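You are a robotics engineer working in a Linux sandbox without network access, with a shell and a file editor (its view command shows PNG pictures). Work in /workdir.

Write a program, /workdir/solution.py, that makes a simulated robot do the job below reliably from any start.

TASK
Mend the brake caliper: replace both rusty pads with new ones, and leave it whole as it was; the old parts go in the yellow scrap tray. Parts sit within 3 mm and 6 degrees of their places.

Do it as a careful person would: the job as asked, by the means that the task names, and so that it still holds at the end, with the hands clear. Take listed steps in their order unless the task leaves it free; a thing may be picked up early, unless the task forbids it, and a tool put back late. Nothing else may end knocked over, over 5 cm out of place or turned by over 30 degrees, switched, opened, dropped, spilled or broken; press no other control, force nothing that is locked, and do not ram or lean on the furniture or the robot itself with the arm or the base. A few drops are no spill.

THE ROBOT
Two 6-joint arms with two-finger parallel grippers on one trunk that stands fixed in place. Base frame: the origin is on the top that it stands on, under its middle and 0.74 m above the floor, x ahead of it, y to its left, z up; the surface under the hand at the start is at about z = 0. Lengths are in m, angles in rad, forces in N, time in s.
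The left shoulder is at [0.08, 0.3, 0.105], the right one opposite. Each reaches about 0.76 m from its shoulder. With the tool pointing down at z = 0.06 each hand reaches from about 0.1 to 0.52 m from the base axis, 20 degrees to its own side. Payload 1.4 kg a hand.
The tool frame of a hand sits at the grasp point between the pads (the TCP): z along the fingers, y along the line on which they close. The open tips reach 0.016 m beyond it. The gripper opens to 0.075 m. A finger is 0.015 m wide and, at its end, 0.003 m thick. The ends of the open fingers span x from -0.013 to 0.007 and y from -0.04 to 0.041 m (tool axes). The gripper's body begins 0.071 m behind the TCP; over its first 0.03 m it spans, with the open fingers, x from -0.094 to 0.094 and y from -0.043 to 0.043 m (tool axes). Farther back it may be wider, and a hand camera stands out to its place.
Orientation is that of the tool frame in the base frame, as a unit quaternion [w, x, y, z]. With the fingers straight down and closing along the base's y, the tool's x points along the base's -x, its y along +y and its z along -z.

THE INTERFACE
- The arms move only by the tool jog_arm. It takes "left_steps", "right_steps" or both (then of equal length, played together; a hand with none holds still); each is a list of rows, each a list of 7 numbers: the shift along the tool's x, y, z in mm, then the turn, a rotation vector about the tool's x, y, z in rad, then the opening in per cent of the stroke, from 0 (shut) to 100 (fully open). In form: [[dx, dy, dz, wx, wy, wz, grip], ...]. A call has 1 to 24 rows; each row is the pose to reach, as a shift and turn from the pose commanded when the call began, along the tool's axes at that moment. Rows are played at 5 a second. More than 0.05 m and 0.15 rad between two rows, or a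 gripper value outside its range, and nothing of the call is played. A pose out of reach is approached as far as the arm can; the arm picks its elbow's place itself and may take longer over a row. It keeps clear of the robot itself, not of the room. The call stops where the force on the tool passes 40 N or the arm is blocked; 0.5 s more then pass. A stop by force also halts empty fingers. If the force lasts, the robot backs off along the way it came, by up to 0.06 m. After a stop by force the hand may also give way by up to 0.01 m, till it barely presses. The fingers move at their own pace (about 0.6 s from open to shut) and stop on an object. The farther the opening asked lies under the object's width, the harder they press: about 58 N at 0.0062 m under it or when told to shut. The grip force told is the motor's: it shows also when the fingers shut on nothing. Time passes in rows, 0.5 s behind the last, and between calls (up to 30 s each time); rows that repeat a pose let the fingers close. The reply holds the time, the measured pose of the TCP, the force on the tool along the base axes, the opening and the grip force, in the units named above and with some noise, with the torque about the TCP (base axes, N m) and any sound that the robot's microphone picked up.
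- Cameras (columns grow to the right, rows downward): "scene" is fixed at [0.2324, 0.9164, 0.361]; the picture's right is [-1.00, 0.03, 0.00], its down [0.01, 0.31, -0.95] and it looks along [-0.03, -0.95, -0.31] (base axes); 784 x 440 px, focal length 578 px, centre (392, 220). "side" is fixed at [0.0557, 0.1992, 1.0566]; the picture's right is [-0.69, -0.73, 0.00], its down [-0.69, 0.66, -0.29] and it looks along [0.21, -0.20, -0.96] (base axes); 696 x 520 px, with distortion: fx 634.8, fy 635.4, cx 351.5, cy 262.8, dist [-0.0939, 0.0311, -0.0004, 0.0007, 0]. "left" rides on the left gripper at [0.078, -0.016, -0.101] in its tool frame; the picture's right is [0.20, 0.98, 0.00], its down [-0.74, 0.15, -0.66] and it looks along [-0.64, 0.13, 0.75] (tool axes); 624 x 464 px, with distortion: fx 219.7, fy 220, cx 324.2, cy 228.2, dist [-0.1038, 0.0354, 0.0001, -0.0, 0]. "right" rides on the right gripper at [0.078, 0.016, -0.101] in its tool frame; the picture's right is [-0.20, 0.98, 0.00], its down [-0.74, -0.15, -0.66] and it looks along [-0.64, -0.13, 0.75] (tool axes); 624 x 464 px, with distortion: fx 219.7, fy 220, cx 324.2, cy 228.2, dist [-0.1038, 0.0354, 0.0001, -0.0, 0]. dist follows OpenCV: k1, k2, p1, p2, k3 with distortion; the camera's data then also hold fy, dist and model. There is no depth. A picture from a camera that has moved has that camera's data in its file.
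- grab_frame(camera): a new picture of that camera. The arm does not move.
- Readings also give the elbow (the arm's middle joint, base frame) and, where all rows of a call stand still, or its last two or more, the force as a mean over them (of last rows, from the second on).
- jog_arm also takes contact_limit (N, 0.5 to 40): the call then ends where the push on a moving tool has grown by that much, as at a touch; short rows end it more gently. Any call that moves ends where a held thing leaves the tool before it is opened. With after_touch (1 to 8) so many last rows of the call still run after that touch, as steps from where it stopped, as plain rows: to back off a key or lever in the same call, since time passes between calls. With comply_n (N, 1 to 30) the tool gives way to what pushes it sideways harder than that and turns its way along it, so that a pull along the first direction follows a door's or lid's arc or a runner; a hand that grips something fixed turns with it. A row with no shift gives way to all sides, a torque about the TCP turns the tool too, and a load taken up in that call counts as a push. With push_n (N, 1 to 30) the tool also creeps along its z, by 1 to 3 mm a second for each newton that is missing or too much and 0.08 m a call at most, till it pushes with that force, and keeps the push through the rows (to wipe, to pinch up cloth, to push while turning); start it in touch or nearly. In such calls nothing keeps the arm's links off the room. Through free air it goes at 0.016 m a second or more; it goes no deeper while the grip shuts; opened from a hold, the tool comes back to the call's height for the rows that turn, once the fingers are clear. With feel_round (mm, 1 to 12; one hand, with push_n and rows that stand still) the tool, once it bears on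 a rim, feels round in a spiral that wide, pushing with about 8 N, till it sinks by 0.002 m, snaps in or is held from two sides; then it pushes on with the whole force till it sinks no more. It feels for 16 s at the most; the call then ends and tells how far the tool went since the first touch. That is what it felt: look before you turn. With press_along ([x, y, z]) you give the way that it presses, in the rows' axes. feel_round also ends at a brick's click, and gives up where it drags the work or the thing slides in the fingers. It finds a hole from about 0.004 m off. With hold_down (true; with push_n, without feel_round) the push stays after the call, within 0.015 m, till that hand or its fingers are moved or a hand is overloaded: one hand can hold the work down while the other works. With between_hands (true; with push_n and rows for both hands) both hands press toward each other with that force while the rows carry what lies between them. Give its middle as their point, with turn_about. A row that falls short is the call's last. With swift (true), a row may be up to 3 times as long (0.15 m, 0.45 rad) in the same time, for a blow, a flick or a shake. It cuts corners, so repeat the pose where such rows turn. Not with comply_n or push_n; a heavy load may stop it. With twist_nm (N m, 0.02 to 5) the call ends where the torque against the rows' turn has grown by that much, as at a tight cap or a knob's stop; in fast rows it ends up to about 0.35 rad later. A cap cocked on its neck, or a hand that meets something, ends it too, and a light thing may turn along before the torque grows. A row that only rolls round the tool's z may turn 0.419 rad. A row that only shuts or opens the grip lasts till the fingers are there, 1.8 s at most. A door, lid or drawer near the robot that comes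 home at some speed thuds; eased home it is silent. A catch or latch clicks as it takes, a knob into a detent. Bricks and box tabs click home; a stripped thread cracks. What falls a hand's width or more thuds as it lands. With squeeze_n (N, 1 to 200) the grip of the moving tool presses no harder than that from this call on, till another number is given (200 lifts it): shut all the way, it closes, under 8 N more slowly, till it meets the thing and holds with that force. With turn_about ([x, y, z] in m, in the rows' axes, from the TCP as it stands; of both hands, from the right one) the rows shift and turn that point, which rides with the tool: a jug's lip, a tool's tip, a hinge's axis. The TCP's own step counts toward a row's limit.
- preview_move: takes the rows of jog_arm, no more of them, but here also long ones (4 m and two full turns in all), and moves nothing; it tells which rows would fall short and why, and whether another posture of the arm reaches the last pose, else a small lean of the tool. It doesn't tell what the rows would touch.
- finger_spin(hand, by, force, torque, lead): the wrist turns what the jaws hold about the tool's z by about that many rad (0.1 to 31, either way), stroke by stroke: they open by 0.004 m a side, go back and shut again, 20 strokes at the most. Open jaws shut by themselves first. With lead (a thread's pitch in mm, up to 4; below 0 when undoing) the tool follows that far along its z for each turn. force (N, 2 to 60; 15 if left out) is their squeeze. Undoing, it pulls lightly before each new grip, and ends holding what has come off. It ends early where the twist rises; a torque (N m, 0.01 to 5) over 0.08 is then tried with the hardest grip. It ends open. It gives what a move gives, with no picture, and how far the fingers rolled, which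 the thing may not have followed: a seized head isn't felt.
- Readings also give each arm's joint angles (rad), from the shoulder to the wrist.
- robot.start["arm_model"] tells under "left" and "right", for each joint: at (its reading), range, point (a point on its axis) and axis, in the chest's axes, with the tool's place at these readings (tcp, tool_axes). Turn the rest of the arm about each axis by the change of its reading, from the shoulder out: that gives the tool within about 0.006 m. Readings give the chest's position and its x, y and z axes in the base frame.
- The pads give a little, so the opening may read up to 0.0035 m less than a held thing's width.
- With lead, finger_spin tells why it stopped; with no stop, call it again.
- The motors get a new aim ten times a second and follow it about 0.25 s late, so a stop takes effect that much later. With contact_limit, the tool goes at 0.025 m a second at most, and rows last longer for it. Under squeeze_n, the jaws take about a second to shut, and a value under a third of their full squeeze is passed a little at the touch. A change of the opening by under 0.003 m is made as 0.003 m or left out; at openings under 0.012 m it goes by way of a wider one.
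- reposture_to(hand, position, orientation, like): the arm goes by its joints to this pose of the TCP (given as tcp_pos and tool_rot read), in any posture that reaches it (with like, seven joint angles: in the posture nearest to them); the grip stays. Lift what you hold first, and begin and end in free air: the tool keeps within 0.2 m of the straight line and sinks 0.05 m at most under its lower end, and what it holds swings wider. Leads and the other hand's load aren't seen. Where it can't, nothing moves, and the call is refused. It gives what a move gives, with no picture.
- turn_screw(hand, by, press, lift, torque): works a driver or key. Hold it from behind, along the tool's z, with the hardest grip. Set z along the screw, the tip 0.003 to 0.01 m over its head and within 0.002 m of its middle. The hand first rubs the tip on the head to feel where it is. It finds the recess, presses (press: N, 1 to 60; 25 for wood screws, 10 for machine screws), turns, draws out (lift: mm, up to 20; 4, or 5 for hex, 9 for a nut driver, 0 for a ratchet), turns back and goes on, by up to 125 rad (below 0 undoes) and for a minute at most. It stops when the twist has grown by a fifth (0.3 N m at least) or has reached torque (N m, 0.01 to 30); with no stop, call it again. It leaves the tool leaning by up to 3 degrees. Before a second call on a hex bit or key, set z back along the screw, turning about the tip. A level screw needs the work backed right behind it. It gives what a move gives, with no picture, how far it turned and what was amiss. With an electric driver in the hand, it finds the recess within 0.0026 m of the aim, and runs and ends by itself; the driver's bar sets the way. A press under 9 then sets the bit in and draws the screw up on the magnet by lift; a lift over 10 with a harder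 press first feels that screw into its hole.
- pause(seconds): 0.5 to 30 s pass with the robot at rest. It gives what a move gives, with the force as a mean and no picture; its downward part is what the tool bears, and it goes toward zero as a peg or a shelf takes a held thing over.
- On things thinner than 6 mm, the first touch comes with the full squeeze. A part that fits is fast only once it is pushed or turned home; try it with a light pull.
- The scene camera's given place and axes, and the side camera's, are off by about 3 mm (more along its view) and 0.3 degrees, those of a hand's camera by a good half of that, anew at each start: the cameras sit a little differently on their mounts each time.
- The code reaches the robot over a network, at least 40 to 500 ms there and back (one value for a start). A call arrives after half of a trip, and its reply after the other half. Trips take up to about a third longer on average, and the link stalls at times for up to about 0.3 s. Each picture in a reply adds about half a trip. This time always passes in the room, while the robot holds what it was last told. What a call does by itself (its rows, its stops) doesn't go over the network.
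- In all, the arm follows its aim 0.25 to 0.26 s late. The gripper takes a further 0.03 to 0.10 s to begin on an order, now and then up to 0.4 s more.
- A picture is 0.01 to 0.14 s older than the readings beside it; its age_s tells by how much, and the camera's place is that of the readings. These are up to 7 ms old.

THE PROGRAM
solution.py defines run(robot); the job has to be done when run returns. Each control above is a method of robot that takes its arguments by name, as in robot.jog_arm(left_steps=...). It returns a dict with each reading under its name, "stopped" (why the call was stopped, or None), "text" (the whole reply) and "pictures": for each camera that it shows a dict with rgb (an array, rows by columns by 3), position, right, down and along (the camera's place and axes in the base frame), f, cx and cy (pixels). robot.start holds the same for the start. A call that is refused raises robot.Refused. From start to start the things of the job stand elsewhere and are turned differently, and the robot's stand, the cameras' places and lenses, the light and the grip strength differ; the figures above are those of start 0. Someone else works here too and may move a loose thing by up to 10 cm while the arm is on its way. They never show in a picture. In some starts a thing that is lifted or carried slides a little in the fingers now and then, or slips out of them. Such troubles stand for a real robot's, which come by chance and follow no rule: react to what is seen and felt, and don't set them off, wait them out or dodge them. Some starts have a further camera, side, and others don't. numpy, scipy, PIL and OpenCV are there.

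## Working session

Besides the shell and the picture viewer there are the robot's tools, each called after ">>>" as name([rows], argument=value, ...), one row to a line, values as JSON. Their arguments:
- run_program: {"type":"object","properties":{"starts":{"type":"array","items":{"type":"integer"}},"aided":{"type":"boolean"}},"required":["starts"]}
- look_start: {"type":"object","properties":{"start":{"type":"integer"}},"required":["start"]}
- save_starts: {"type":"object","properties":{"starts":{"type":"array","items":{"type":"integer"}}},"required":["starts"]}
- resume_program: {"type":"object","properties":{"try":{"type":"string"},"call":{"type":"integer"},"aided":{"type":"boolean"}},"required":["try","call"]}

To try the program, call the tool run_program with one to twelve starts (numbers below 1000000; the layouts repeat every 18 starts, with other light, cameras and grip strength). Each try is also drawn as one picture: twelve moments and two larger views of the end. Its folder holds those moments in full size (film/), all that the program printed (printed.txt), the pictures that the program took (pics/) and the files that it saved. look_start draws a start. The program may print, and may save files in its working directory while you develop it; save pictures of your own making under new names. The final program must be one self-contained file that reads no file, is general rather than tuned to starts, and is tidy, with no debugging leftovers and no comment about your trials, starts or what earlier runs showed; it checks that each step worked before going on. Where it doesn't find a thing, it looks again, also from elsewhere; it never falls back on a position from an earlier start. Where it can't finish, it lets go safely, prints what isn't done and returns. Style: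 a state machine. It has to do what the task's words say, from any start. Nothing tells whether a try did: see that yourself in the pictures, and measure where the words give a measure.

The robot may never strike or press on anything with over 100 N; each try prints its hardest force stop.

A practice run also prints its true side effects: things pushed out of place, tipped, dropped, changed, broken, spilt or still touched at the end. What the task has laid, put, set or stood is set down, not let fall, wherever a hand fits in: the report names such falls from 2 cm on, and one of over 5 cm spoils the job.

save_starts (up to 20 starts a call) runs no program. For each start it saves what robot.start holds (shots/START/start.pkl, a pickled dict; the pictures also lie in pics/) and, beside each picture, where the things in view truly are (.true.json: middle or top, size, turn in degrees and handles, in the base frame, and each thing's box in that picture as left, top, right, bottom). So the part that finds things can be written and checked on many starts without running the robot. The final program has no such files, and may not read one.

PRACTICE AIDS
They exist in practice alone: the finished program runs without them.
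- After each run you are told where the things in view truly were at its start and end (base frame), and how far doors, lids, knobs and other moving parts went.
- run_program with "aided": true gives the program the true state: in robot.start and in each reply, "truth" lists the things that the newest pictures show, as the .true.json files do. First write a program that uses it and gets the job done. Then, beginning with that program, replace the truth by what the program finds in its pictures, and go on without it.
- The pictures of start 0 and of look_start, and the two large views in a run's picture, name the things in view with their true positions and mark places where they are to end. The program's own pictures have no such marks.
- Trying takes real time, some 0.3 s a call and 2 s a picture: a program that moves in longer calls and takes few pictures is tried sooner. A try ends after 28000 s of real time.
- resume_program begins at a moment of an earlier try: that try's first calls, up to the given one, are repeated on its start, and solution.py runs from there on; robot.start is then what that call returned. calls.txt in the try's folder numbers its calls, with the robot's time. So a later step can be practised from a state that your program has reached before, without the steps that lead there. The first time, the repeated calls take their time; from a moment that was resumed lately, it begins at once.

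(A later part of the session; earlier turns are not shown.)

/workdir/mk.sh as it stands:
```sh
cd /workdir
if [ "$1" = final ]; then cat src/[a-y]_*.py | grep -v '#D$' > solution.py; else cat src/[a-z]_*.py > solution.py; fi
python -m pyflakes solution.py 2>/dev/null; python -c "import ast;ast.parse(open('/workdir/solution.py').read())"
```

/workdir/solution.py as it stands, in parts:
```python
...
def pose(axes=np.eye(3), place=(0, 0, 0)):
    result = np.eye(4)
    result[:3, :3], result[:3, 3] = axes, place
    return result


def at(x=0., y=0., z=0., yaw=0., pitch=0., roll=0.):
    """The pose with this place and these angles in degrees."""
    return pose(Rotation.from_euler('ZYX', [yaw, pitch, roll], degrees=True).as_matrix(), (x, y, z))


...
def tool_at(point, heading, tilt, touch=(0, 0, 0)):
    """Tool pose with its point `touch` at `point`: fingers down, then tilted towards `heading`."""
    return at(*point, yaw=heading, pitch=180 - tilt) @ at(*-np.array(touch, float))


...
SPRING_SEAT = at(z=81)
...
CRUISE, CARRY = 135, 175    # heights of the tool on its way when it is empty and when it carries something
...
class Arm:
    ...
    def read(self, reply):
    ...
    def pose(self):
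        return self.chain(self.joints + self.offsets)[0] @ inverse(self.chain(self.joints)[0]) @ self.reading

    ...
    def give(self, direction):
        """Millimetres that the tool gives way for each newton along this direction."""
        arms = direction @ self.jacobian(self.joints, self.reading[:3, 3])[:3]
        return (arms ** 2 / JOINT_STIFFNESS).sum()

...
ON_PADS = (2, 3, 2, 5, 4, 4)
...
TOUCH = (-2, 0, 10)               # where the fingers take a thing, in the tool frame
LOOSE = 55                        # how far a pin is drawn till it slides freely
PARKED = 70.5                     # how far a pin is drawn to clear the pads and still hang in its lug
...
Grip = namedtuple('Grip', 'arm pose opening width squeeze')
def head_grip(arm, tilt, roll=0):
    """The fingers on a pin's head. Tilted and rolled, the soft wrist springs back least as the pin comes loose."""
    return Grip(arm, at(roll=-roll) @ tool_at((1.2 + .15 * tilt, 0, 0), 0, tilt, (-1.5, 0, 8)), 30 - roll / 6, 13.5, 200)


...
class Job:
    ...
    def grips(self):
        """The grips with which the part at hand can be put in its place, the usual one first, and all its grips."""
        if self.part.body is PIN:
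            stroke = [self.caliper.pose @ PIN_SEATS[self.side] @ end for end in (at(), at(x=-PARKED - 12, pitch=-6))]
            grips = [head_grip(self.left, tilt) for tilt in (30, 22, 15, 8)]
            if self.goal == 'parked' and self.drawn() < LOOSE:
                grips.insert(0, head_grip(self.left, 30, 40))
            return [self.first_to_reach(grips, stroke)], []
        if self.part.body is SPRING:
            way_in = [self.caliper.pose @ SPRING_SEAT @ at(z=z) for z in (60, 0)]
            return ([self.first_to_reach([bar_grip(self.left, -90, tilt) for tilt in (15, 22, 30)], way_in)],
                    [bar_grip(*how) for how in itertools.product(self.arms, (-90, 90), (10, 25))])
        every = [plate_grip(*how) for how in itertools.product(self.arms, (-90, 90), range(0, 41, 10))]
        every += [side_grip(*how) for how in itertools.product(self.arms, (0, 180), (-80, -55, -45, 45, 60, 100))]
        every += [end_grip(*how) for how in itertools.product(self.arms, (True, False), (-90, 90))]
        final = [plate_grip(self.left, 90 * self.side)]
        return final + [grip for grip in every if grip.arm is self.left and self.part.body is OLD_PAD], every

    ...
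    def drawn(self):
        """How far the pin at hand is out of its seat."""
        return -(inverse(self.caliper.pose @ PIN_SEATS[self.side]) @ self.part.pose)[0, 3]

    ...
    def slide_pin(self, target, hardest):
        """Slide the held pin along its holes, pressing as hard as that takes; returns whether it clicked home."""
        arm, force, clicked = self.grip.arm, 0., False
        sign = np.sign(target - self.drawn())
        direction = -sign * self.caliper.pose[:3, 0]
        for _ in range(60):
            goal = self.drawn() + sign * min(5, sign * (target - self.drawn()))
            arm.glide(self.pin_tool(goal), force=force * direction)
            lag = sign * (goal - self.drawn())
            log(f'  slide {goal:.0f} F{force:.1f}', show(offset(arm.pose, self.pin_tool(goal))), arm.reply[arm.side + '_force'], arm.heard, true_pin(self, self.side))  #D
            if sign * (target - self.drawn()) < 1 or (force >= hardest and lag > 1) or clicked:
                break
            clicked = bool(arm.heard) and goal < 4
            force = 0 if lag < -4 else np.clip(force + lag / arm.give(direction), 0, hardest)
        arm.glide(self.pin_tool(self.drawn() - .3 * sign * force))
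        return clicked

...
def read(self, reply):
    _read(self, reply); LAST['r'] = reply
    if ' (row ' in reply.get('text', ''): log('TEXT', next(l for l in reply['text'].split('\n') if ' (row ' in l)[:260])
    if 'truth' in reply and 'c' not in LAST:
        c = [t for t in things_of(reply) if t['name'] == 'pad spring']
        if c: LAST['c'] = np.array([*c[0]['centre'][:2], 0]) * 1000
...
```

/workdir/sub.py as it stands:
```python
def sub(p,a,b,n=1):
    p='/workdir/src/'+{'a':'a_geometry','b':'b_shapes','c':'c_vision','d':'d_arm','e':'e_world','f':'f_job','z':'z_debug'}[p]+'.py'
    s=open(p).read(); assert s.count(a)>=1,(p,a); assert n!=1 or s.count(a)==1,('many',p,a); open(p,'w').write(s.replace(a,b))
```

```bash
cd /workdir && cp sol_keep.py solution.py; python dev/pops.py 'runs/031_*'; for k in 117 111; do echo == $k; grep -vE '^  slide [0-9]+ F[0-9.]+ .*\]  \[' runs/031_start$k/out.txt | sed -n '/^== take/,/^== press_pin/p' | head -56 | cut -c1-150; done
```

```text
031_start111 [208. -73.] tilt 30 give 3.5 ceff 2.38 3.18 1.42 F 9 44 -> 64 per N 1.7 ('-2.5', '-3.0', '1.3', '-2.7')
031_start111 [206. -22.] tilt 31 give 3.3 ceff 1.99 2.88 1.21 F 12 46 -> 66 per N 1.5 ('-2.5', '-3.7', '2.1', '-3.2')
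031_start117 [151.  32.] tilt 31 give 2.8 ceff 1.76 2.61 1.01 F 14 45 -> 65 per N 1.2 ('-2.7', '-4.0', '2.3', '-3.6')
031_start117 [150.  79.] tilt 31 give 2.7 ceff 1.67 2.43 0.98 F 11 41 -> 63 per N 1.3 ('-2.4', '-4.2', '3.4', '-3.8')
== 117
== take pin -1 44.2
  #8 n9 caliper q0.71 n567 l0.92 [-0.1 -1.3 1.5 -0.3 -0.0 -0.0] 
  #8 n10 pin q0.62 n119 l0.71 [-0.7 -0.0 0.0 0.0 -0.3 0.0] 
  #9 n11 caliper q0.65 n501 l0.95 [-0.0 -0.2 1.7 -0.2 -0.1 0.1] BAD
  #9 n12 caliper q0.65 n500 l0.96 [0.0 -0.2 1.6 -0.2 -0.1 0.0] 
  #9 n13 pin q0.50 n79 l0.72 [-0.1 0.0 -0.1 -0.0 0.1 -0.0] 
grasp pin 13.4 [-0.2 -0.3 -0.9 -0.0 -0.1 0.1]
== park_pin pin -1 62.8
  slide 49 F13.8 [-16.1 -2.7 -4.0 0.2 2.3 -3.6] [6.0, 1.1, 1.3] pop [(62, -1, 85, 1.0, 3)]
  #10 n14 pin q0.84 n153 l0.71 [-0.3 -0.5 -0.7 -0.0 -1.2 1.5] 
    in hand [0.2 0.1 0.6 0.1 -1.9 -0.4] 12.8
  #10 n15 caliper q0.77 n499 l0.83 [-0.3 -0.3 0.5 -0.1 -0.1 -0.1] 
drawn 79.13 [(80, 1, 87, -1.0, 1)]
  #11 n16 pin q0.81 n144 l0.70 [-0.0 0.0 0.0 -0.1 -0.0 0.0] 
    in hand [0.3 0.1 0.6 0.1 -1.9 -0.4] 12.8
  #11 n17 caliper q0.87 n561 l0.81 [0.7 0.7 0.6 -0.0 -0.1 0.2] 
drawn 71.07 [(70, 1, 87, -1.0, 1)]
  #12 n18 caliper q0.82 n607 l0.79 [-0.1 -1.2 0.4 -0.1 -0.0 -0.1] 
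  #12 n19 pin q0.70 n270 l0.81 [-1.2 -1.0 0.4 -0.0 0.3 0.6] 
released 72.14 [(70, -1, 84, 1.0, 4)]
== take pin 1 101.6
  #13 n20 caliper q0.73 n589 l0.87 [-0.4 -0.6 -0.1 0.0 0.0 -0.2] 
  #13 n21 pin q0.76 n143 l0.70 [-0.8 0.0 -0.0 -0.0 -0.2 0.0] 
  #14 n22 caliper q0.66 n516 l0.87 [-0.2 -0.3 0.1 0.0 -0.0 0.0] 
  #14 n23 pin q0.61 n97 l0.69 [-0.1 0.0 0.0 0.0 -0.3 0.2] 
grasp pin 13.4 [0.9 0.3 -0.7 0.1 0.6 -0.3]
== park_pin pin 1 110.4
  slide 47 F11.1 [-16.3 -2.4 -4.2 0.1 3.4 -3.8] [4.0, 1.3, 1.6] pop [(61, -1, 85, 1.0, 3)]
  #15 n24 pin q0.71 n133 l0.66 [-0.3 0.6 0.5 -0.1 -1.1 1.2] 
    in hand [0.3 0.2 -1.0 0.1 -1.6 -0.3] 12.8
  #15 n25 caliper q0.77 n563 l0.86 [0.3 -0.0 0.6 -0.0 -0.1 0.0] 
drawn 72.67 [(72, 0, 87, 0.0, 1)]
  #16 n26 pin q0.81 n148 l0.68 [-0.2 -0.2 -0.3 -0.1 -0.2 0.1] 
    in hand [0.4 0.2 -0.6 0.1 -1.8 -0.2] 12.8
  #16 n27 caliper q0.77 n559 l0.89 [0.9 0.8 -0.1 0.1 -0.1 0.2] 
drawn 68.72 [(67, 0, 87, 0.0, 1)]
  #17 n28 pin q0.79 n145 l0.67 [-0.1 0.0 -0.0 -0.1 -0.2 0.0] 
    in hand [0.5 0.2 -0.6 0.2 -2.0 -0.1] 12.8
  #17 n29 caliper q0.77 n561 l0.85 [-0.5 -0.8 0.4 -0.0 0.0 -0.1] 
drawn 69.55 [(68, 0, 87, 0.0, 0)]
  #18 n30 caliper q0.75 n619 l0.87 [0.0 1.3 -1.9 0.4 0.0 0.0] 
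  #18 n31 pin q0.76 n281 l0.82 [-0.5 -1.0 0.5 -0.1 0.4 0.7] 
released 70.0 [(68, -1, 84, 3.0, 4)]
== take pin -1 151.3
preview left [114.  26.  94.] 13 left hand would fall short: row 9, 10, 11, 12, 13 (row 9: the arm would meet the robot's body; short by 0.003 m and 0
preview left [114.  26.  94.] 12 left hand would fall short: row 9, 10, 11, 12 (row 9: the arm would meet the robot's body; short by 0.004 m and 0.035
preview left [114.  26.  95.] 12 left hand would fall short: row 11, 12 (row 11: the arm would meet the robot's body; short by 0.008 m and 0.087 rad; 
  #19 n32 caliper q0.77 n518 l0.82 [-0.7 0.4 0.4 -0.0 0.0 0.0] 
  #19 n33 pin q0.76 n284 l0.72 [1.1 -0.2 0.5 -0.1 0.2 0.4] 
  #20 n34 caliper q0.79 n435 l0.90 [-0.1 0.5 0.4 0.1 -0.0 0.0] 
  #20 n35 pin q0.70 n236 l0.84 [0.3 0.0 -0.6 -0.0 -0.4 0.1] 
grasp pin 13.4 [-0.4 0.1 -0.3 0.1 0.2 -0.2]
== press_pin pin -1 165.2
== take pin 1 202.3
  #22 n38 caliper q0.83 n830 l0.88 [0.1 -0.6 0.6 -0.1 -0.1 -0.1] 
  #22 n39 pin q0.68 n237 l0.85 [0.0 -0.5 -0.0 -0.1 -0.1 0.5] 
== 111
== take pin -1 62.1
  #9 n12 caliper q0.67 n551 l0.87 [-2.4 -4.1 5.9 -0.9 -0.2 0.3] BAD
  #9 n13 caliper q0.61 n507 l0.87 [-2.2 -4.0 5.4 -0.9 -0.1 0.4] 
  #9 n14 pin q0.61 n82 l0.65 [-0.6 -0.1 0.0 0.0 -0.4 -0.2] 
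  #10 n15 caliper q0.65 n504 l0.93 [0.4 -0.4 2.5 -0.3 -0.3 0.1] 
  #10 n16 pin q0.41 n66 l0.64 [-0.2 0.0 -0.1 0.0 0.1 0.1] 
grasp pin 13.5 [-0.7 0.6 -0.4 0.2 -0.0 -0.1]
== park_pin pin -1 82.7
  slide 49 F9.2 [-15.1 -2.5 -3.0 0.6 1.3 -2.7] [5.5, -1.8, 0.7] pop [(60, -1, 85, 1.0, 3)]
  #11 n17 pin q0.73 n165 l0.75 [-0.2 -0.4 -0.5 -0.1 -0.8 1.0] 
    in hand [0.2 0.0 0.4 0.1 -1.2 -0.2] 12.9
  #11 n18 caliper q0.86 n569 l0.85 [-1.3 -2.0 3.1 -0.4 -0.3 -0.2] 
drawn 75.34 [(76, 0, 87, 0.0, 0)]
  #12 n19 pin q0.73 n156 l0.69 [-0.1 0.1 0.0 -0.1 0.0 -0.1] 
    in hand [0.4 0.1 0.4 0.2 -1.2 -0.2] 12.9
  #12 n20 caliper q0.86 n566 l0.85 [1.2 1.1 0.8 0.0 -0.2 0.3] 
drawn 71.59 [(71, 0, 87, 0.0, 1)]
  #13 n21 caliper q0.83 n676 l0.79 [0.8 -1.0 1.5 -0.2 -0.1 -0.0] 
  #13 n22 pin q0.67 n253 l0.79 [-1.9 -0.8 -0.3 -0.1 -0.0 0.6] 
released 73.41 [(71, -1, 84, 1.0, 4)]
== take pin 1 117.3
  #14 n23 caliper q0.71 n585 l0.86 [1.1 0.9 -0.2 0.1 -0.0 0.1] 
  #14 n24 pin q0.68 n130 l0.63 [-1.0 0.1 -0.0 -0.0 -0.4 -0.0] 
  #15 n25 caliper q0.65 n514 l0.83 [-1.0 -1.2 0.6 -0.1 0.0 -0.2] 
  #15 n26 pin q0.56 n91 l0.59 [0.0 0.1 0.0 -0.0 -0.2 0.1] 
grasp pin 13.5 [0.2 -0.2 0.0 0.3 0.2 0.0]
== park_pin pin 1 127.5
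  slide 51 F11.7 [-15.5 -2.5 -3.7 0.1 2.1 -3.2] [6.4, 0.0, 2.5] pop [(62, -1, 85, 0.0, 3)]
  #16 n27 pin q0.70 n164 l0.67 [-0.2 0.5 0.5 -0.0 -0.7 0.9] 
    in hand [0.1 0.1 -0.9 0.0 -1.1 -0.2] 12.9
  #16 n28 caliper q0.76 n556 l0.81 [0.1 -1.3 2.0 -0.2 -0.1 0.0] 
drawn 77.72 [(76, 0, 86, 0.0, 1)]
  #17 n29 pin q0.77 n169 l0.66 [-0.2 -0.1 -0.2 -0.0 -0.1 -0.1] 
    in hand [0.3 0.1 -0.7 0.1 -1.1 -0.1] 12.9
  #17 n30 caliper q0.79 n549 l0.85 [1.3 0.9 0.4 0.0 -0.1 0.4] 
drawn 71.6 [(68, 0, 87, 0.0, 1)]
  #18 n31 caliper q0.80 n711 l0.88 [0.4 -0.5 0.9 -0.1 -0.1 -0.1] 
  #18 n32 pin q0.78 n271 l0.79 [0.6 0.2 1.3 -0.0 0.8 0.0] 
released 70.94 [(68, -1, 84, 1.0, 4)]
== take pin -1 163.8
  #19 n33 caliper q0.78 n672 l0.84 [-0.6 -2.0 0.1 -0.2 -0.0 -0.3] 
  #19 n34 pin q0.64 n240 l0.78 [0.2 -0.6 0.2 -0.1 0.0 0.5] 
  #20 n35 caliper q0.75 n562 l0.82 [-0.3 -1.5 0.5 -0.2 -0.0 -0.1] 
  #20 n36 pin q0.62 n185 l0.71 [0.2 0.1 -0.3 -0.0 -0.2 -0.0] 
grasp pin 13.5 [-0.2 0.2 -1.1 0.1 0.1 0.0]
== press_pin pin -1 174.5
== take pin 1 208.1
  #22 n39 caliper q0.81 n825 l0.85 [-0.3 -0.8 0.1 -0.1 -0.0 -0.0] 
  #22 n40 pin q0.72 n251 l0.75 [0.1 -1.0 0.6 -0.1 0.3 0.7] 
  #23 n41 caliper q0.77 n682 l0.80 [-0.2 -0.1 0.0 -0.0 -0.0 -0.0] 
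  #23 n42 pin q0.66 n212 l0.72 [-0.2 -0.2 0.0 -0.0 -0.0 0.2] 
grasp pin 13.5 [0.4 -0.6 0.2 -0.3 -0.0 -0.1]
== press_pin pin 1 217.6
```

```bash
cd /workdir && for k in 117 111; do echo == $k; grep -B1 -A4 'pop \[' runs/031_start$k/out.txt | grep slide | cut -c1-150; done; echo; grep -A3 'pop \[' runs/028_start11[0-4]/out.txt | grep slide | cut -c14-150
```

```text
== 117
  slide 44 F14.0 [-0.6 -1.0 -0.1 -0.1 -1.0 0.1] [15.5, 1.5, -0.4]  [(39, 0, 87, -1.0, 0)]
  slide 49 F13.8 [-16.1 -2.7 -4.0 0.2 2.3 -3.6] [6.0, 1.1, 1.3] pop [(62, -1, 85, 1.0, 3)]
  slide 70 F0.0 [-5.9 -0.5 -2.6 0.0 1.5 -1.3] [1.0, -3.5, -0.2]  [(77, -1, 86, 0.0, 2)]
  slide 41 F11.2 [-0.1 -1.2 -0.6 0.1 -0.3 -0.4] [11.0, 0.6, 0.7]  [(38, 0, 87, -1.0, 0)]
  slide 47 F11.1 [-16.3 -2.4 -4.2 0.1 3.4 -3.8] [4.0, 1.3, 1.6] pop [(61, -1, 85, 1.0, 3)]
  slide 68 F0.0 [-2.3 -0.0 -2.1 0.4 0.6 -0.8] [0.3, -0.2, -0.2]  [(71, 0, 86, 0.0, 2)]
== 111
  slide 44 F9.3 [-0.2 -0.7 0.3 0.2 -1.4 0.5] [13.3, -0.6, 0.5]  [(38, 0, 87, 0.0, 0)]
  slide 49 F9.2 [-15.1 -2.5 -3.0 0.6 1.3 -2.7] [5.5, -1.8, 0.7] pop [(60, -1, 85, 1.0, 3)]
  slide 69 F0.0 [-4.5 -0.5 -1.3 0.2 0.6 -1.2] [1.1, -1.3, 0.4]  [(73, -1, 86, 0.0, 2)]
  slide 46 F11.6 [0.1 -2.0 -0.2 -0.1 -1.2 0.3] [12.8, -1.2, 2.4]  [(40, 0, 87, 0.0, 0)]
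  slide 51 F11.7 [-15.5 -2.5 -3.7 0.1 2.1 -3.2] [6.4, 0.0, 2.5] pop [(62, -1, 85, 0.0, 3)]
  slide 70 F0.0 [-4.8 -0.7 -1.8 0.2 1.3 -1.3] [0.4, -0.6, 0.7]  [(74, 0, 85, 0.0, 2)]

t110/out.txt:  slide 51 F10.6 [-18.0 1.9 -3.0 1.4 2.4 -2.0] [5.9, -3.2, 3.3] pop []
t110/out.txt-  slide 70 F0.0 [-4.3 0.8 -2.3 0.2 1.6 -0.4] [0.3, 0.5, 0.0]  []
t110/out.txt:  slide 57 F0.0 [-2.0 -0.3 -2.6 -0.1 1.1 -0.0] [-0.8, 3.2, 0.1] pop []
t110/out.txt-  slide 64 F0.0 [0.0 -0.6 -2.5 -0.0 0.8 0.1] [0.3, 0.1, 0.0]  []
t110/out.txt-  slide 69 F0.0 [-0.7 -0.4 -1.8 -0.0 0.8 -0.0] [1.4, -1.6, -0.2]  []
t111/out.txt:  slide 52 F9.6 [-27.8 1.4 -4.6 1.1 6.0 -2.3] [0.6, -2.1, 1.3] pop []
t111/out.txt:  slide 47 F11.3 [-14.4 -0.5 -3.7 0.9 2.0 -1.4] [3.7, -2.7, 4.3] pop []
t111/out.txt-  slide 67 F0.0 [-3.6 -1.1 -2.2 -0.1 1.2 -0.3] [-0.5, 1.6, -1.0]  []
t112/out.txt:  slide 49 F13.1 [-13.9 0.4 -2.7 0.6 3.2 -1.6] [4.7, 1.1, 4.3] pop []
t112/out.txt-  slide 69 F0.0 [-4.1 -0.5 -1.1 -0.4 1.1 -0.2] [0.0, -0.7, 0.1]  []
t112/out.txt:  slide 47 F10.2 [-15.1 0.2 -2.6 0.4 4.0 -1.3] [4.0, -2.5, 3.9] pop []
t112/out.txt-  slide 68 F0.0 [-2.1 -0.9 -0.8 0.1 0.5 -0.2] [0.4, -1.0, -0.8]  []
t113/out.txt:  slide 48 F13.4 [-13.2 3.5 -4.2 1.4 2.0 -1.2] [8.2, -1.4, 4.9] pop []
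t113/out.txt-  slide 66 F0.0 [-4.1 -0.1 -1.7 0.3 1.1 -0.3] [-0.7, 1.0, 0.4]  []
t113/out.txt:  slide 49 F12.3 [-9.1 3.1 -4.5 1.3 1.5 -0.9] [7.2, -1.4, 7.3] pop []
t113/out.txt-  slide 63 F0.0 [-2.6 0.2 -2.1 0.0 0.8 -0.6] [-0.4, 0.7, 0.4]  []
t113/out.txt-  slide 70 F0.0 [-0.5 -0.4 -1.4 0.1 0.5 -0.5] [1.7, 0.6, -0.5]  []
t114/out.txt:  slide 54 F7.4 [-8.5 0.3 -3.6 0.3 2.3 -0.9] [4.6, -1.7, 2.9] pop []
t114/out.txt-  slide 68 F0.0 [-1.6 -0.7 -1.8 -0.2 0.7 -0.0] [0.9, -2.0, 0.2]  []
t114/out.txt-  slide 70 F0.0 [-0.3 -0.8 -2.0 -0.3 0.4 -0.1] [0.0, 1.2, -0.5]  []
t114/out.txt:  slide 56 F10.8 [-9.0 0.6 -3.9 0.4 2.0 -1.3] [8.9, -0.4, 3.6] pop []
t114/out.txt-  slide 70 F0.0 [-4.4 1.0 -1.6 0.4 1.6 -0.6] [-0.7, 1.0, -0.5]  []
```

```bash
cd /workdir && python - <<'E'
exec(open('/workdir/sub.py').read())
sub('f','''        arm, force, clicked = self.grip.arm, 0., False
''','''        arm, force, step, clicked = self.grip.arm, 0., 5, False
''')
sub('f','''            goal = self.drawn() + sign * min(5, sign * (target - self.drawn()))
''','''            goal = self.drawn() + sign * min(step, sign * (target - self.drawn()))
''')
sub('f','''            force = 0 if lag < -4 else np.clip(force + lag / arm.give(direction), 0, hardest)
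''','''            if lag < -4 and step > 0:    # it has leapt ahead: let the arm unwind backwards
                force, step = 0, -6
            else:
                force, step = np.clip(force + lag / arm.give(direction), 0, hardest), 5
''')
sub('f','''            if self.goal == 'parked' and self.drawn() < LOOSE:
''','''            if self.goal == 'parked' and self.drawn() < LOOSE and self.part.pose[1, 3] < SOFT_SIDE:
''')
sub('f','''LOOSE = 55 ''','''SOFT_SIDE = 50                    # to the right of this y the left arm is softest along the pins
LOOSE = 55 ''')
sub('f','''    return Grip(arm, at(roll=-roll) @ tool_at((1.2 + .15 * tilt, 0, 0), 0, tilt, (-1.5, 0, 8)), 30 - roll / 6, 13.5, 200)
''','''    tool = at(roll=-roll) @ tool_at((1.2 + .15 * tilt, 0, 0), 0, tilt, (-1.5, 0, 8))
    return Grip(arm, tool, 30 - roll / 6, 13.5, 200)
''')
E
sh mk.sh final; awk 'length>120{print FILENAME": "FNR": "$0}' solution.py; wc solution.py; cat src/c_vision.py
```

```text
solution.py: 1062:         """Take up the guess whose edges and colours fit the view best, if they fit well; a firm rest counts for more."""
solution.py: 1183:             return [('ajar', ON_PADS, self.caliper, SPRING_SEAT @ at(0, y, 12 + abs(roll) / 7, roll=roll) @ at(z=-12), at(z=12))
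solution.py: 1184:                     for y, roll in [(0, 0)] + [(s * y, s * roll) for s in SIGNS for y in (4, 8) for roll in (1, 10, 18)]]
solution.py: 1194:         tools = [at(*place, yaw=heading) @ tool_at((10 - 3 * tilt - size / 4, 0, max(z, CARRY * bool(arm.load))), 0, tilt)
 1652 10632 86794 solution.py
# ---------------------------------------------------------------------------- vision
# Poses are in the camera's frame here; a scene is a list of (body, pose).

Fit = namedtuple('Fit', 'pose quality count information')
OWN_FACES = 10000


class View:
    """A picture with its lens and the colour features of its pixels."""

    def __init__(self, picture):
        self.image = picture['rgb'].astype(np.float32) / 255
        self.size = np.array(self.image.shape[1::-1])
        self.lens = np.array([[picture['f'], 0, picture['cx'] - .5],
                              [0, picture.get('fy', picture['f']), picture['cy'] - .5], [0, 0, 1]])
        self.distortion = np.array(picture.get('dist', np.zeros(5)), float)
        soft = cv2.GaussianBlur(self.image, (0, 0), .6) + .03
        r, g, b = cv2.split(soft)
        self.features = np.dstack([(r - g) / (r + g), (g - b) / (g + b), np.log(soft.max(2))])
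        like = np.dstack([np.exp(-.5 * (((self.features - colour) / spread) ** 2).sum(2)) / spread.prod() ** .5
                          for colour, spread in zip(COLOUR, SPREAD)])
        self.classes = like / (like.max(2, keepdims=True) + .05)

    def project(self, points):
        x = points[..., :2] / np.maximum(points[..., 2:], 1)
        r2 = np.minimum((x ** 2).sum(-1, keepdims=True), 6)
        k1, k2, p1, p2, k3 = self.distortion
        x = (x * (1 + r2 * (k1 + r2 * (k2 + r2 * k3)))
             + 2 * x[..., :1] * x[..., 1:] * [p1, p2] + (r2 + 2 * x ** 2) * [p2, p1])
        return x * self.lens.diagonal()[:2] + self.lens[:2, 2]

    def rays(self, pixels):
        x = cv2.undistortPointsIter(np.asarray(pixels, float).reshape(-1, 1, 2), self.lens, self.distortion,
                                    None, None, (cv2.TERM_CRITERIA_COUNT, 20, 0)).reshape(-1, 2)
        return np.c_[x, np.ones(len(x))]

    def shows(self, pixels, margin=3):
        return ((pixels > margin) & (pixels < self.size - 1 - margin)).all(-1)

    def likeness(self, points, materials):
        """How well the picture shows these materials at the points (any leading axes), from 0 to 1."""
        pixels = self.project(points)
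        column, row = np.moveaxis(np.clip(pixels + .5, 0, self.size - 1).astype(int), -1, 0)
        weights = np.bincount(materials)[materials] ** -.5
        return np.where(self.shows(pixels, 0), self.classes[row, column, materials], .3) @ weights / weights.sum()


def cast(scene, rays):
    """Depth, material and face number of what each ray meets first."""
    depth, material, face = np.full(len(rays), np.inf), np.full(len(rays), TABLE), np.full(len(rays), -1)
    for number, (body, frame) in enumerate(scene):
        d, m, f = body.cast(frame, rays)
        nearer = d < depth
        depth[nearer], material[nearer], face[nearer] = d[nearer], m[nearer], f[nearer] + OWN_FACES * number
    return depth, material, face


def visible_edges(view, body, frame, others):
    """The body's edge points in sight, their pixels and normals, and the materials on either side."""
    scene = [(body, frame)] + others
    points, sight = apply(frame, body.points), body.points - inverse(frame)[:3, 3]
    front_a, front_b = (body.normals_a * sight).sum(1) < 0, (body.normals_b * sight).sum(1) < 0
    sharp = (body.normals_a * body.normals_b).sum(1) < .88
    pixels = view.project(points)
    keep = np.flatnonzero(((front_a != front_b) | (front_a & sharp)) & view.shows(pixels) & (points[:, 2] > 20))
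    keep = keep[cast(scene, points[keep] / points[keep, 2:])[0] > points[keep, 2] - .4]
    if len(keep) < 10:
        return None
    pixels = pixels[keep]
    tangents = view.project(points[keep] + .1 * body.directions[keep] @ frame[:3, :3].T) - pixels
    normals = tangents[:, ::-1] * [1, -1] / (np.linalg.norm(tangents, axis=1, keepdims=True) + 1e-12)
    _, material, face = cast(scene, view.rays(np.vstack([pixels - 1.5 * normals, pixels + 1.5 * normals])))
    material, face = material.reshape(2, -1).T, face.reshape(2, -1).T
    real = (face[:, 0] != face[:, 1]) & (material < HAND).all(1)
    return (body.points[keep][real], pixels[real], normals[real], material[real]) if real.sum() >= 10 else None


def find_steps(view, pixels, normals, materials, reach):
    """Per edge point: the way along its normal to the step in colour, its strength, and if two materials meet."""
    ways = np.arange(-reach - 1, reach + 1.01, .5)
    lines = pixels[:, None] + ways[:, None] * normals[:, None]
    grids = [(lines + side * normals[:, None, ::-1] * [1, -1]).astype(np.float32) for side in (-1, 0, 1)]
    features, colours = (sum(cv2.remap(image, grid, None, cv2.INTER_LINEAR, borderMode=cv2.BORDER_REPLICATE)
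                             for grid in grids) / 3 for image in (view.features, view.image))
    ways = ways[2:-2]
    size = np.linalg.norm(colours[:, 3:-1] - colours[:, 1:-3], axis=2)
    scale = np.array([1, 1, .25])
    wanted = (COLOUR[materials[:, 1]] - COLOUR[materials[:, 0]]) * scale
    contrast = np.linalg.norm(wanted, axis=1, keepdims=True)
    agreement = np.einsum('nkc,nc->nk', (features[:, 4:] - features[:, :-4]) * scale, wanted / (contrast + 1e-9))
    distinct = contrast > .15
    score = np.where(distinct, np.sqrt(np.maximum(agreement, 0) * size), size / 2)
    rows = np.arange(len(pixels))
    best = (score * np.exp(-.5 * (ways / (.9 * reach)) ** 2)).argmax(1)
    for climb in (True, True, False):
        best = np.clip(best, 1, len(ways) - 2)
        before, peak, after = around = np.stack([size[rows, best + k] for k in (-1, 0, 1)])
        if climb:
            best += around.argmax(0) - 1
    way = ways[best] + .25 * np.clip((after - before) / np.maximum(2 * peak - before - after, 1e-6), -1, 1)
    strength = np.clip((score[rows, best] - .015) / .06, 0, 1) * (peak >= np.maximum(before, after))
    return way, strength, distinct[:, 0]


def centred_offset(body, frame, origin):
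    """The offset between two poses of a body, taken at its middle."""
    return offset(frame @ at(*body.middle), origin @ at(*body.middle))


def fit(view, body, frame, others, expected, covariance, reaches=(8, 5, 3, 2, 2)):
    """Move a body from frame until its edges lie on the picture's, held near `expected` by the covariance."""
    prior = np.linalg.inv(covariance)
    for reach in reaches:
        edges = visible_edges(view, body, frame, others)
        if edges is None:
            return Fit(frame, 0., 0, np.zeros((6, 6)))
        local, pixels, normals, materials = edges
        way, strength, distinct = find_steps(view, pixels, normals, materials, reach)
        strength = strength * np.where(distinct, 1, .5 if reach <= 3 else 0)
        goals = pixels + way[:, None] * normals
        for step in range(4):
            points, centre = apply(frame, local), apply(frame, body.middle)
            pixels = view.project(points)
            misses = ((goals - pixels) * normals).sum(1)
            slopes = np.stack([((view.project(points + .01 * axis) - pixels) * normals).sum(1) / .01
                               for axis in np.eye(3)], 1)
            slopes = np.hstack([slopes, np.cross(points - centre, slopes)])
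            tolerance = max(.5, .4 * reach / (1 + step))
            weighted = slopes.T * strength / (1 + (misses / tolerance) ** 2) ** 2 / (4 * tolerance) ** 2
            information = weighted @ slopes
            change = np.linalg.solve(information + prior,
                                     weighted @ misses - prior @ centred_offset(body, frame, expected))
            frame = nudged(frame @ at(*body.middle), change) @ at(*-body.middle)
    matched = (np.abs(misses) < 1) & (strength > .2)
    return Fit(frame, matched[distinct].sum() / max(distinct.sum(), 10), matched.sum(), information)


def template(view, body, frame, others, rim=True, samples=500):
    """Points and materials of the body's surface in sight, and of a rim of its background."""
    corners = view.project(apply(frame, body.corners))
    border = .12 * np.ptp(corners, axis=0)
    low, high = np.maximum(corners.min(0) - border, 0), np.minimum(corners.max(0) + border, view.size - 1)
    if (high - low).min() < 4:
        return None
    pitch = max(1., np.sqrt((high - low).prod() / samples))
    columns, rows = np.meshgrid(np.arange(low[0], high[0], pitch), np.arange(low[1], high[1], pitch))
    rays = view.rays(np.c_[columns.ravel(), rows.ravel()])
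    depth, material, face = cast([(body, frame)] + others, rays)
    own = (face >= 0) & (face < OWN_FACES)
    if own.sum() < 15:
        return None
    grown = cv2.dilate(own.reshape(rows.shape).astype(np.uint8), np.ones((5, 5))).ravel() > 0
    around = grown & (face < 0) & rim
    depth[around] = np.median(depth[own])
    keep = own | around
    return rays[keep] * depth[keep, None], material[keep]


def search(view, body, guesses, shifts, others, rim=True):
    """Each guess with the shift that matches the picture's colours best, as (likeness, pose), best first."""
    found = []
    for guess in guesses:
        pattern = template(view, body, guess, others, rim)
        if pattern is not None:
            scores = view.likeness(pattern[0] + shifts[:, None], pattern[1])
            found.append((scores.max(), at(*shifts[scores.argmax()]) @ guess))
    return sorted(found, key=lambda entry: -entry[0])


class Fall:
    """Finds a part that has fallen and may rest any way round, on the table or on other things.

    Its poses are in the base frame. Each counts by how much better it explains the picture than the known scene does.
    """

    def __init__(self, view, camera, body, others):
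        self.view, self.camera, self.body = view, camera, body
        self.points, self.normals, self.materials = body.skin(600)
        self.random = np.random.default_rng(0)
        columns, rows = np.meshgrid(*(np.arange(.5, size, 2) for size in view.size))
        self.depth, behind = (cv2.resize(layer.reshape(rows.shape).astype(np.float32), tuple(view.size), None, 0, 0, 0)
                              for layer in cast(others, view.rays(np.dstack([columns, rows])))[:2])
        known = np.take_along_axis(view.classes, behind.astype(int)[..., None], 2)
        self.gain = (view.classes - known) / (view.classes + known + .2)
        above = inverse(at(z=9000, roll=180)) @ camera
        x, y = np.mgrid[0:600:2, -500:500:2]
        supports = [(other, above @ frame) for other, frame in others if HAND not in other.materials]
        drops = cast(supports, np.dstack([x, -y, 0 * x + 9000]).reshape(-1, 3) / 9000)[0]
        self.relief = cv2.erode(9000 - drops.clip(max=9000).reshape(x.shape), np.ones((3, 3)))

    def ground(self, points):
        """Height of the known things under these points, less their outermost 2 mm."""
        cells = np.clip((points[..., :2] + (1, 501)) / 2, 0, np.array(self.relief.shape) - 1).astype(int)
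        return self.relief[cells[..., 0], cells[..., 1]]

    def in_line(self, spot):
        """The places on the way from a spot on the table to the camera where the part would find support."""
        start = np.array([*spot, self.body.middle[2]])
        sight = self.camera[:3, 3] - start
        line = start + np.arange(5 - start[2], 130 - start[2], 4)[:, None] * sight / sight[2]
        return line[line[:, 2] < self.ground(line[:, None] + grid(12, 4)).max(1) + self.body.middle[2] + 8, :2]

    def drop(self, frames):
        """Lower the part from these poses until it touches; returns how much of the picture each explains."""
        points = self.points @ frames[:, :3, :3].swapaxes(1, 2) + frames[:, None, :3, 3]
        frames[:, 2, 3] += (self.ground(points) - points[..., 2]).max(1)
        seen = (inverse(self.camera) @ frames).swapaxes(1, 2)
        points = self.points @ seen[:, :3, :3] + seen[:, 3:, :3]
        size = -((self.normals @ seen[:, :3, :3]) * points).sum(2) / (points ** 2).sum(2) ** 1.5
        pixels = self.view.project(points)
        column, row = np.moveaxis(np.clip(pixels + .5, 0, self.view.size - 1).astype(int), -1, 0)
        shown = self.view.shows(pixels, 0) & (size > 0) & (points[..., 2] < self.depth[row, column] + 4)
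        return (size * shown * self.gain[row, column, self.materials]).sum(1)

    def shaken(self, frames, shift, turn):
        """The poses, each moved at random about the part's middle."""
        frames = frames @ at(*self.body.middle)
        turns, shifts = self.random.normal(size=(2, len(frames), 3))
        frames[:, :3, :3] = Rotation.from_rotvec(turns * np.radians(turn)).as_matrix() @ frames[:, :3, :3]
        frames[:, :3, 3] += shifts * shift
        return frames @ at(*-self.body.middle)

    def poses(self, places, rests):
        """Distinct poses near these places that explain some of the picture, best first."""
        frames = self.random.choice([at(yaw=yaw) @ rest for yaw in range(0, 360, 10) for rest in rests], 2500)
        frames[:, :2, 3] += self.random.choice(places, len(frames))
        frames = np.vstack([self.shaken(frames, self.body.radius / 5, turn) for turn in (10, 35)])
        frames = frames[np.argsort(-self.drop(frames))[:64]]
        for scale in np.geomspace(1, .15, 10):
            trials = np.stack([frames] + [self.shaken(frames, 5 * scale, 9 * scale) for _ in range(15)], 1)
            scores = self.drop(trials.reshape(-1, 4, 4)).reshape(len(frames), -1)
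            frames = trials[np.arange(len(frames)), scores.argmax(1)]
        found = []
        for score, frame in sorted(zip(scores.max(1), frames), key=lambda entry: -entry[0]):
            if score > 0 and all(angle(frame, other) > 25 or distance(frame, other) > 25 for other in found):
                found.append(frame)
        return found


def grid(span, pitch):
    """Level shifts within a square."""
    steps = np.arange(-(span // pitch), span // pitch + 1) * pitch
    return np.array([[x, y, 0.] for x in steps for y in steps])
```

```bash
cd /workdir && python - <<'E'
exec(open('/workdir/sub.py').read())
sub('e','''"""Take up the guess whose edges and colours fit the view best, if they fit well; a firm rest counts for more."""''','''"""Take up the guess whose edges and colours fit the view best, if they fit well; firm rests count more."""''')
sub('f','''            return [('ajar', ON_PADS, self.caliper, SPRING_SEAT @ at(0, y, 12 + abs(roll) / 7, roll=roll) @ at(z=-12), at(z=12))
                    for y, roll in [(0, 0)] + [(s * y, s * roll) for s in SIGNS for y in (4, 8) for roll in (1, 10, 18)]]
''','''            askew = [at(0, s * y, 12 + roll / 7, roll=s * roll) @ at(z=-12)
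                     for s in SIGNS for y in (4, 8) for roll in (1, 10, 18)]
            return [('ajar', ON_PADS, self.caliper, SPRING_SEAT @ lie, at(z=12)) for lie in [np.eye(4)] + askew]
''')
sub('f','''        tools = [at(*place, yaw=heading) @ tool_at((10 - 3 * tilt - size / 4, 0, max(z, CARRY * bool(arm.load))), 0, tilt)
''','''        lowest = CARRY if arm.load else 0
        tools = [at(*place, yaw=heading) @ tool_at((10 - 3 * tilt - size / 4, 0, max(z, lowest)), 0, tilt)
''')
E
sh mk.sh final; awk 'length>120{print FILENAME": "FNR": "$0}' solution.py; sh mk.sh; rm -rf src_v6; cp -r src src_v6
```

```text
(no output)
```

>>> run_program(starts=[135,129,128,125,119,122])

```text
start 135: the program ran to its end; ended at 510 s after 457 calls; force stops 0; side effects: none; picture: runs/032_start135/film.png
truly, at the start (base frame, m): new blue pad middle [0.316, -0.225, 0.043], turned -60.0 degrees; new blue pad middle [0.377, -0.191, 0.043], turned -60.0 degrees; pad spring middle [0.26, 0.05, 0.087], turned -90.0 degrees; pad pin middle [0.252, 0.074, 0.087], turned -90.0 degrees; pad pin middle [0.252, 0.026, 0.087], turned -90.0 degrees; rusty pad middle [0.246, 0.05, 0.063], turned -90.0 degrees; rusty pad middle [0.274, 0.05, 0.063], turned 90.0 degrees; scrap top [0.22, 0.305, 0.004], turned -90.0 degrees; pad holder middle [0.346, -0.208, 0.013], turned -60.0 degrees; leaflet middle [0.484, 0.13, 0.133], turned -95.0 degrees; brake fluid bottle middle [0.58, -0.37, 0.088], turned -90.0 degrees; yellow scrap tray middle [0.22, 0.305, 0.014], turned -90.0 degrees; copper grease can middle [0.57, -0.47, 0.108], turned -105.0 degrees; brake pad box middle [0.57, 0.54, 0.038], turned -86.0 degrees; engine oil bottle middle [0.57, -0.7, 0.112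], turned -82.0 degrees
truly, at the end (base frame, m): new blue pad middle [0.246, 0.05, 0.063], turned -90.0 degrees; new blue pad middle [0.274, 0.051, 0.063], turned 90.0 degrees; pad spring middle [0.261, 0.05, 0.087], turned -90.0 degrees; pad pin middle [0.252, 0.074, 0.087], turned -90.0 degrees; pad pin middle [0.252, 0.026, 0.087], turned -90.0 degrees; rusty pad middle [0.235, 0.253, 0.012], turned -27.0 degrees; rusty pad middle [0.234, 0.344, 0.012], turned -155.0 degrees; scrap top [0.22, 0.305, 0.004], turned -90.0 degrees; yellow scrap tray middle [0.22, 0.305, 0.014], turned -90.0 degrees; pad holder middle [0.346, -0.208, 0.013], turned -60.0 degrees; copper grease can middle [0.57, -0.47, 0.108], turned -105.0 degrees; brake pad box middle [0.57, 0.54, 0.038], turned -86.0 degrees; brake fluid bottle middle [0.58, -0.37, 0.088], turned -90.0 degrees; engine oil bottle middle [0.57, -0.7, 0.112], turned -82.0 degrees
Both pads are replaced, and the caliper is whole again.

start 129: the program ran to its end; ended at 1039 s after 635 calls; force stops 2, the hardest at 49 N; side effects: none; picture: runs/032_start129/film.png
truly, at the start (base frame, m): new blue pad middle [0.33, -0.314, 0.043], turned -79.0 degrees; new blue pad middle [0.399, -0.3, 0.043], turned -79.0 degrees; pad spring middle [0.31, -0.05, 0.087], turned -90.0 degrees; pad pin middle [0.302, -0.026, 0.087], turned -90.0 degrees; pad pin middle [0.302, -0.074, 0.087], turned -90.0 degrees; rusty pad middle [0.296, -0.05, 0.063], turned -90.0 degrees; rusty pad middle [0.324, -0.05, 0.063], turned 90.0 degrees; scrap top [0.27, 0.205, 0.004], turned -90.0 degrees; pad holder middle [0.365, -0.307, 0.013], turned -79.0 degrees; yellow scrap tray middle [0.27, 0.205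, 0.014], turned -90.0 degrees; brake pad box middle [0.62, 0.44, 0.038], turned -86.0 degrees; brake fluid bottle middle [0.63, -0.47, 0.088], turned -90.0 degrees; leaflet middle [0.528, 0.017, 0.133], turned -96.0 degrees; copper grease can middle [0.62, -0.57, 0.108], turned -105.0 degrees
truly, at the end (base frame, m): new blue pad middle [0.296, -0.049, 0.063], turned -90.0 degrees; new blue pad middle [0.23, -0.214, 0.008], turned -148.0 degrees; pad spring middle [0.155, 0.027, 0.006], turned -76.0 degrees; pad pin middle [0.231, -0.027, 0.084], turned -89.0 degrees; pad pin middle [0.231, -0.074, 0.084], turned -92.0 degrees; rusty pad middle [0.285, 0.162, 0.012], turned -11.0 degrees; rusty pad middle [0.288, 0.258, 0.012], turned 177.0 degrees; scrap top [0.27, 0.205, 0.004], turned -90.0 degrees; pad holder middle [0.365, -0.308, 0.013], turned -78.0 degrees; yellow scrap tray middle [0.27, 0.205, 0.014], turned -90.0 degrees; copper grease can middle [0.62, -0.57, 0.108], turned -105.0 degrees; brake pad box middle [0.62, 0.44, 0.038], turned -86.0 degrees; brake fluid bottle middle [0.63, -0.47, 0.088], turned -90.0 degrees
Trouble: something slipped out of the right hand.
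Trouble: something slipped out of the left hand.
Trouble: the new pad is not where it was.
Trouble: the right hand was stopped: stopped in row 9 (right hand): the force on the tool passed its limit at 48 N (the readings are from after the stop); the commanded pose is now the measured one.
Trouble: there is no room for the new pad.
Trouble: there is no room for the new pad.
Trouble: there is no room for the new pad.
Trouble: the right hand was stopped: stopped in row 9 (right hand): the force on the tool passed its limit at 49 N (the readings are from after the stop); the commanded pose is now the measured one.
Trouble: there is no room for the new pad.
Trouble: something slipped out of the right hand.
Trouble: something slipped out of the right hand.
Trouble: the hand does not get down to the new pad.
Trouble: the hand does not get down to the new pad.
Trouble: something slipped out of the right hand.
Trouble: the new pad is not where it was.
Trouble: something slipped out of the right hand.
Not done, as these are not in their places: new pad, spring, pin, pin.

start 128: the program ran to its end; ended at 556 s after 477 calls; force stops 0; side effects: none; picture: runs/032_start128/film.png
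truly, at the start (base frame, m): new blue pad middle [0.358, -0.265, 0.043], turned -84.0 degrees; new blue pad middle [0.428, -0.258, 0.043], turned -84.0 degrees; pad spring middle [0.36, -0.05, 0.087], turned -90.0 degrees; pad pin middle [0.352, -0.026, 0.087], turned -90.0 degrees; pad pin middle [0.352, -0.074, 0.087], turned -90.0 degrees; rusty pad middle [0.346, -0.05, 0.063], turned -90.0 degrees; rusty pad middle [0.374, -0.05, 0.063], turned 90.0 degrees; scrap top [0.32, 0.205, 0.004], turned -90.0 degrees; pad holder middle [0.393, -0.261, 0.013], turned -84.0 degrees; yellow scrap tray middle [0.32, 0.205, 0.014], turned -90.0 degrees; leaflet middle [0.595, 0.104, 0.133], turned -86.0 degrees; brake pad box middle [0.67, 0.44, 0.038], turned -86.0 degrees; brake fluid bottle middle [0.68, -0.47, 0.088], turned -90.0 degrees; copper grease can middle [0.67, -0.57, 0.108], turned -105.0 degrees
truly, at the end (base frame, m): new blue pad middle [0.346, -0.049, 0.063], turned -90.0 degrees; new blue pad middle [0.374, -0.049, 0.063], turned 90.0 degrees; pad spring middle [0.361, -0.05, 0.087], turned -90.0 degrees; pad pin middle [0.352, -0.026, 0.087], turned -91.0 degrees; pad pin middle [0.352, -0.074, 0.087], turned -91.0 degrees; rusty pad middle [0.317, 0.16, 0.012], turned 3.0 degrees; rusty pad middle [0.337, 0.25, 0.012], turned 161.0 degrees; scrap top [0.32, 0.205, 0.004], turned -90.0 degrees; pad holder middle [0.393, -0.261, 0.013], turned -84.0 degrees; yellow scrap tray middle [0.32, 0.205, 0.014], turned -90.0 degrees; copper grease can middle [0.67, -0.57, 0.108], turned -105.0 degrees
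Trouble: something slipped out of the left hand.
Both pads are replaced, and the caliper is whole again.

start 125: the program ran to its end; ended at 522 s after 432 calls; force stops 0; side effects: none; picture: runs/032_start125/film.png
truly, at the start (base frame, m): new blue pad middle [0.268, -0.216, 0.043], turned -64.0 degrees; new blue pad middle [0.332, -0.186, 0.043], turned -64.0 degrees; pad spring middle [0.31, 0.0, 0.087], turned -90.0 degrees; pad pin middle [0.302, 0.024, 0.087], turned -90.0 degrees; pad pin middle [0.302, -0.024, 0.087], turned -90.0 degrees; rusty pad middle [0.296, 0.0, 0.063], turned -90.0 degrees; rusty pad middle [0.324, 0.0, 0.063], turned 90.0 degrees; scrap top [0.27, 0.255, 0.004], turned -90.0 degrees; yellow scrap tray middle [0.27, 0.255, 0.014], turned -90.0 degrees; pad holder middle [0.3, -0.201, 0.013], turned -64.0 degrees; brake fluid bottle middle [0.63, -0.42, 0.088], turned -90.0 degrees; brake pad box middle [0.62, 0.49, 0.038], turned -86.0 degrees; copper grease can middle [0.62, -0.52, 0.108], turned -105.0 degrees; leaflet middle [0.549, 0.014, 0.133], turned -100.0 degrees
truly, at the end (base frame, m): new blue pad middle [0.296, 0.001, 0.063], turned -90.0 degrees; new blue pad middle [0.325, 0.0, 0.063], turned 90.0 degrees; pad spring middle [0.31, 0.0, 0.087], turned -90.0 degrees; pad pin middle [0.302, 0.024, 0.087], turned -90.0 degrees; pad pin middle [0.302, -0.024, 0.087], turned -90.0 degrees; rusty pad middle [0.282, 0.211, 0.012], turned -10.0 degrees; rusty pad middle [0.285, 0.31, 0.012], turned -165.0 degrees; scrap top [0.27, 0.255, 0.004], turned -90.0 degrees; yellow scrap tray middle [0.27, 0.255, 0.014], turned -90.0 degrees; pad holder middle [0.3, -0.2, 0.013], turned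 -65.0 degrees; copper grease can middle [0.62, -0.52, 0.108], turned -105.0 degrees; brake fluid bottle middle [0.63, -0.42, 0.088], turned -90.0 degrees; brake pad box middle [0.62, 0.49, 0.038], turned -86.0 degrees
Both pads are replaced, and the caliper is whole again.

start 119: the program ran to its end; ended at 652 s after 443 calls; force stops 0; side effects: none; picture: runs/032_start119/film.png
truly, at the start (base frame, m): new blue pad middle [0.202, -0.158, 0.043], turned -52.0 degrees; new blue pad middle [0.258, -0.115, 0.043], turned -52.0 degrees; pad spring middle [0.31, 0.05, 0.087], turned -90.0 degrees; pad pin middle [0.302, 0.074, 0.087], turned -90.0 degrees; pad pin middle [0.302, 0.026, 0.087], turned -90.0 degrees; rusty pad middle [0.296, 0.05, 0.063], turned -90.0 degrees; rusty pad middle [0.324, 0.05, 0.063], turned 90.0 degrees; scrap top [0.27, 0.305, 0.004], turned -90.0 degrees; yellow scrap tray middle [0.27, 0.305, 0.014], turned -90.0 degrees; leaflet middle [0.545, 0.166, 0.133], turned -96.0 degrees; brake fluid bottle middle [0.63, -0.37, 0.088], turned -90.0 degrees; pad holder middle [0.23, -0.136, 0.013], turned -52.0 degrees; copper grease can middle [0.62, -0.47, 0.108], turned -105.0 degrees; brake pad box middle [0.62, 0.54, 0.038], turned -86.0 degrees
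truly, at the end (base frame, m): new blue pad middle [0.296, 0.05, 0.063], turned -90.0 degrees; new blue pad middle [0.324, 0.049, 0.063], turned 90.0 degrees; pad spring middle [0.311, 0.05, 0.087], turned -91.0 degrees; pad pin middle [0.302, 0.074, 0.087], turned -90.0 degrees; pad pin middle [0.302, 0.026, 0.087], turned -90.0 degrees; rusty pad middle [0.286, 0.251, 0.012], turned -10.0 degrees; rusty pad middle [0.285, 0.356, 0.012], turned -169.0 degrees; scrap top [0.27, 0.305, 0.004], turned -90.0 degrees; yellow scrap tray middle [0.27, 0.305, 0.014], turned -90.0 degrees; pad holder middle [0.23, -0.136, 0.013], turned -52.0 degrees; brake pad box middle [0.62, 0.54, 0.038], turned -86.0 degrees; copper grease can middle [0.62, -0.47, 0.108], turned -105.0 degrees
Both pads are replaced, and the caliper is whole again.

start 122: the program ran to its end; ended at 696 s after 460 calls; force stops 0; side effects: none; picture: runs/032_start122/film.png
truly, at the start (base frame, m): new blue pad middle [0.313, -0.182, 0.043], turned -80.0 degrees; new blue pad middle [0.382, -0.169, 0.043], turned -80.0 degrees; pad spring middle [0.36, 0.05, 0.087], turned -90.0 degrees; pad pin middle [0.352, 0.074, 0.087], turned -90.0 degrees; pad pin middle [0.352, 0.026, 0.087], turned -90.0 degrees; rusty pad middle [0.346, 0.05, 0.063], turned -90.0 degrees; rusty pad middle [0.374, 0.05, 0.063], turned 90.0 degrees; scrap top [0.32, 0.305, 0.004], turned -90.0 degrees; yellow scrap tray middle [0.32, 0.305, 0.014], turned -90.0 degrees; pad holder middle [0.348, -0.175, 0.013], turned -80.0 degrees; leaflet middle [0.579, 0.148, 0.133], turned -89.0 degrees; brake fluid bottle middle [0.68, -0.37, 0.088], turned -90.0 degrees; copper grease can middle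 [0.67, -0.47, 0.108], turned -105.0 degrees; brake pad box middle [0.67, 0.54, 0.038], turned -86.0 degrees
truly, at the end (base frame, m): new blue pad middle [0.346, 0.05, 0.063], turned -90.0 degrees; new blue pad middle [0.374, 0.05, 0.063], turned 91.0 degrees; pad spring middle [0.36, 0.049, 0.087], turned -90.0 degrees; pad pin middle [0.352, 0.074, 0.087], turned -90.0 degrees; pad pin middle [0.352, 0.026, 0.087], turned -90.0 degrees; rusty pad middle [0.319, 0.261, 0.012], turned 6.0 degrees; rusty pad middle [0.339, 0.35, 0.012], turned 161.0 degrees; scrap top [0.32, 0.305, 0.004], turned -90.0 degrees; yellow scrap tray middle [0.32, 0.305, 0.014], turned -90.0 degrees; pad holder middle [0.348, -0.175, 0.013], turned -80.0 degrees
Both pads are replaced, and the caliper is whole again.
```

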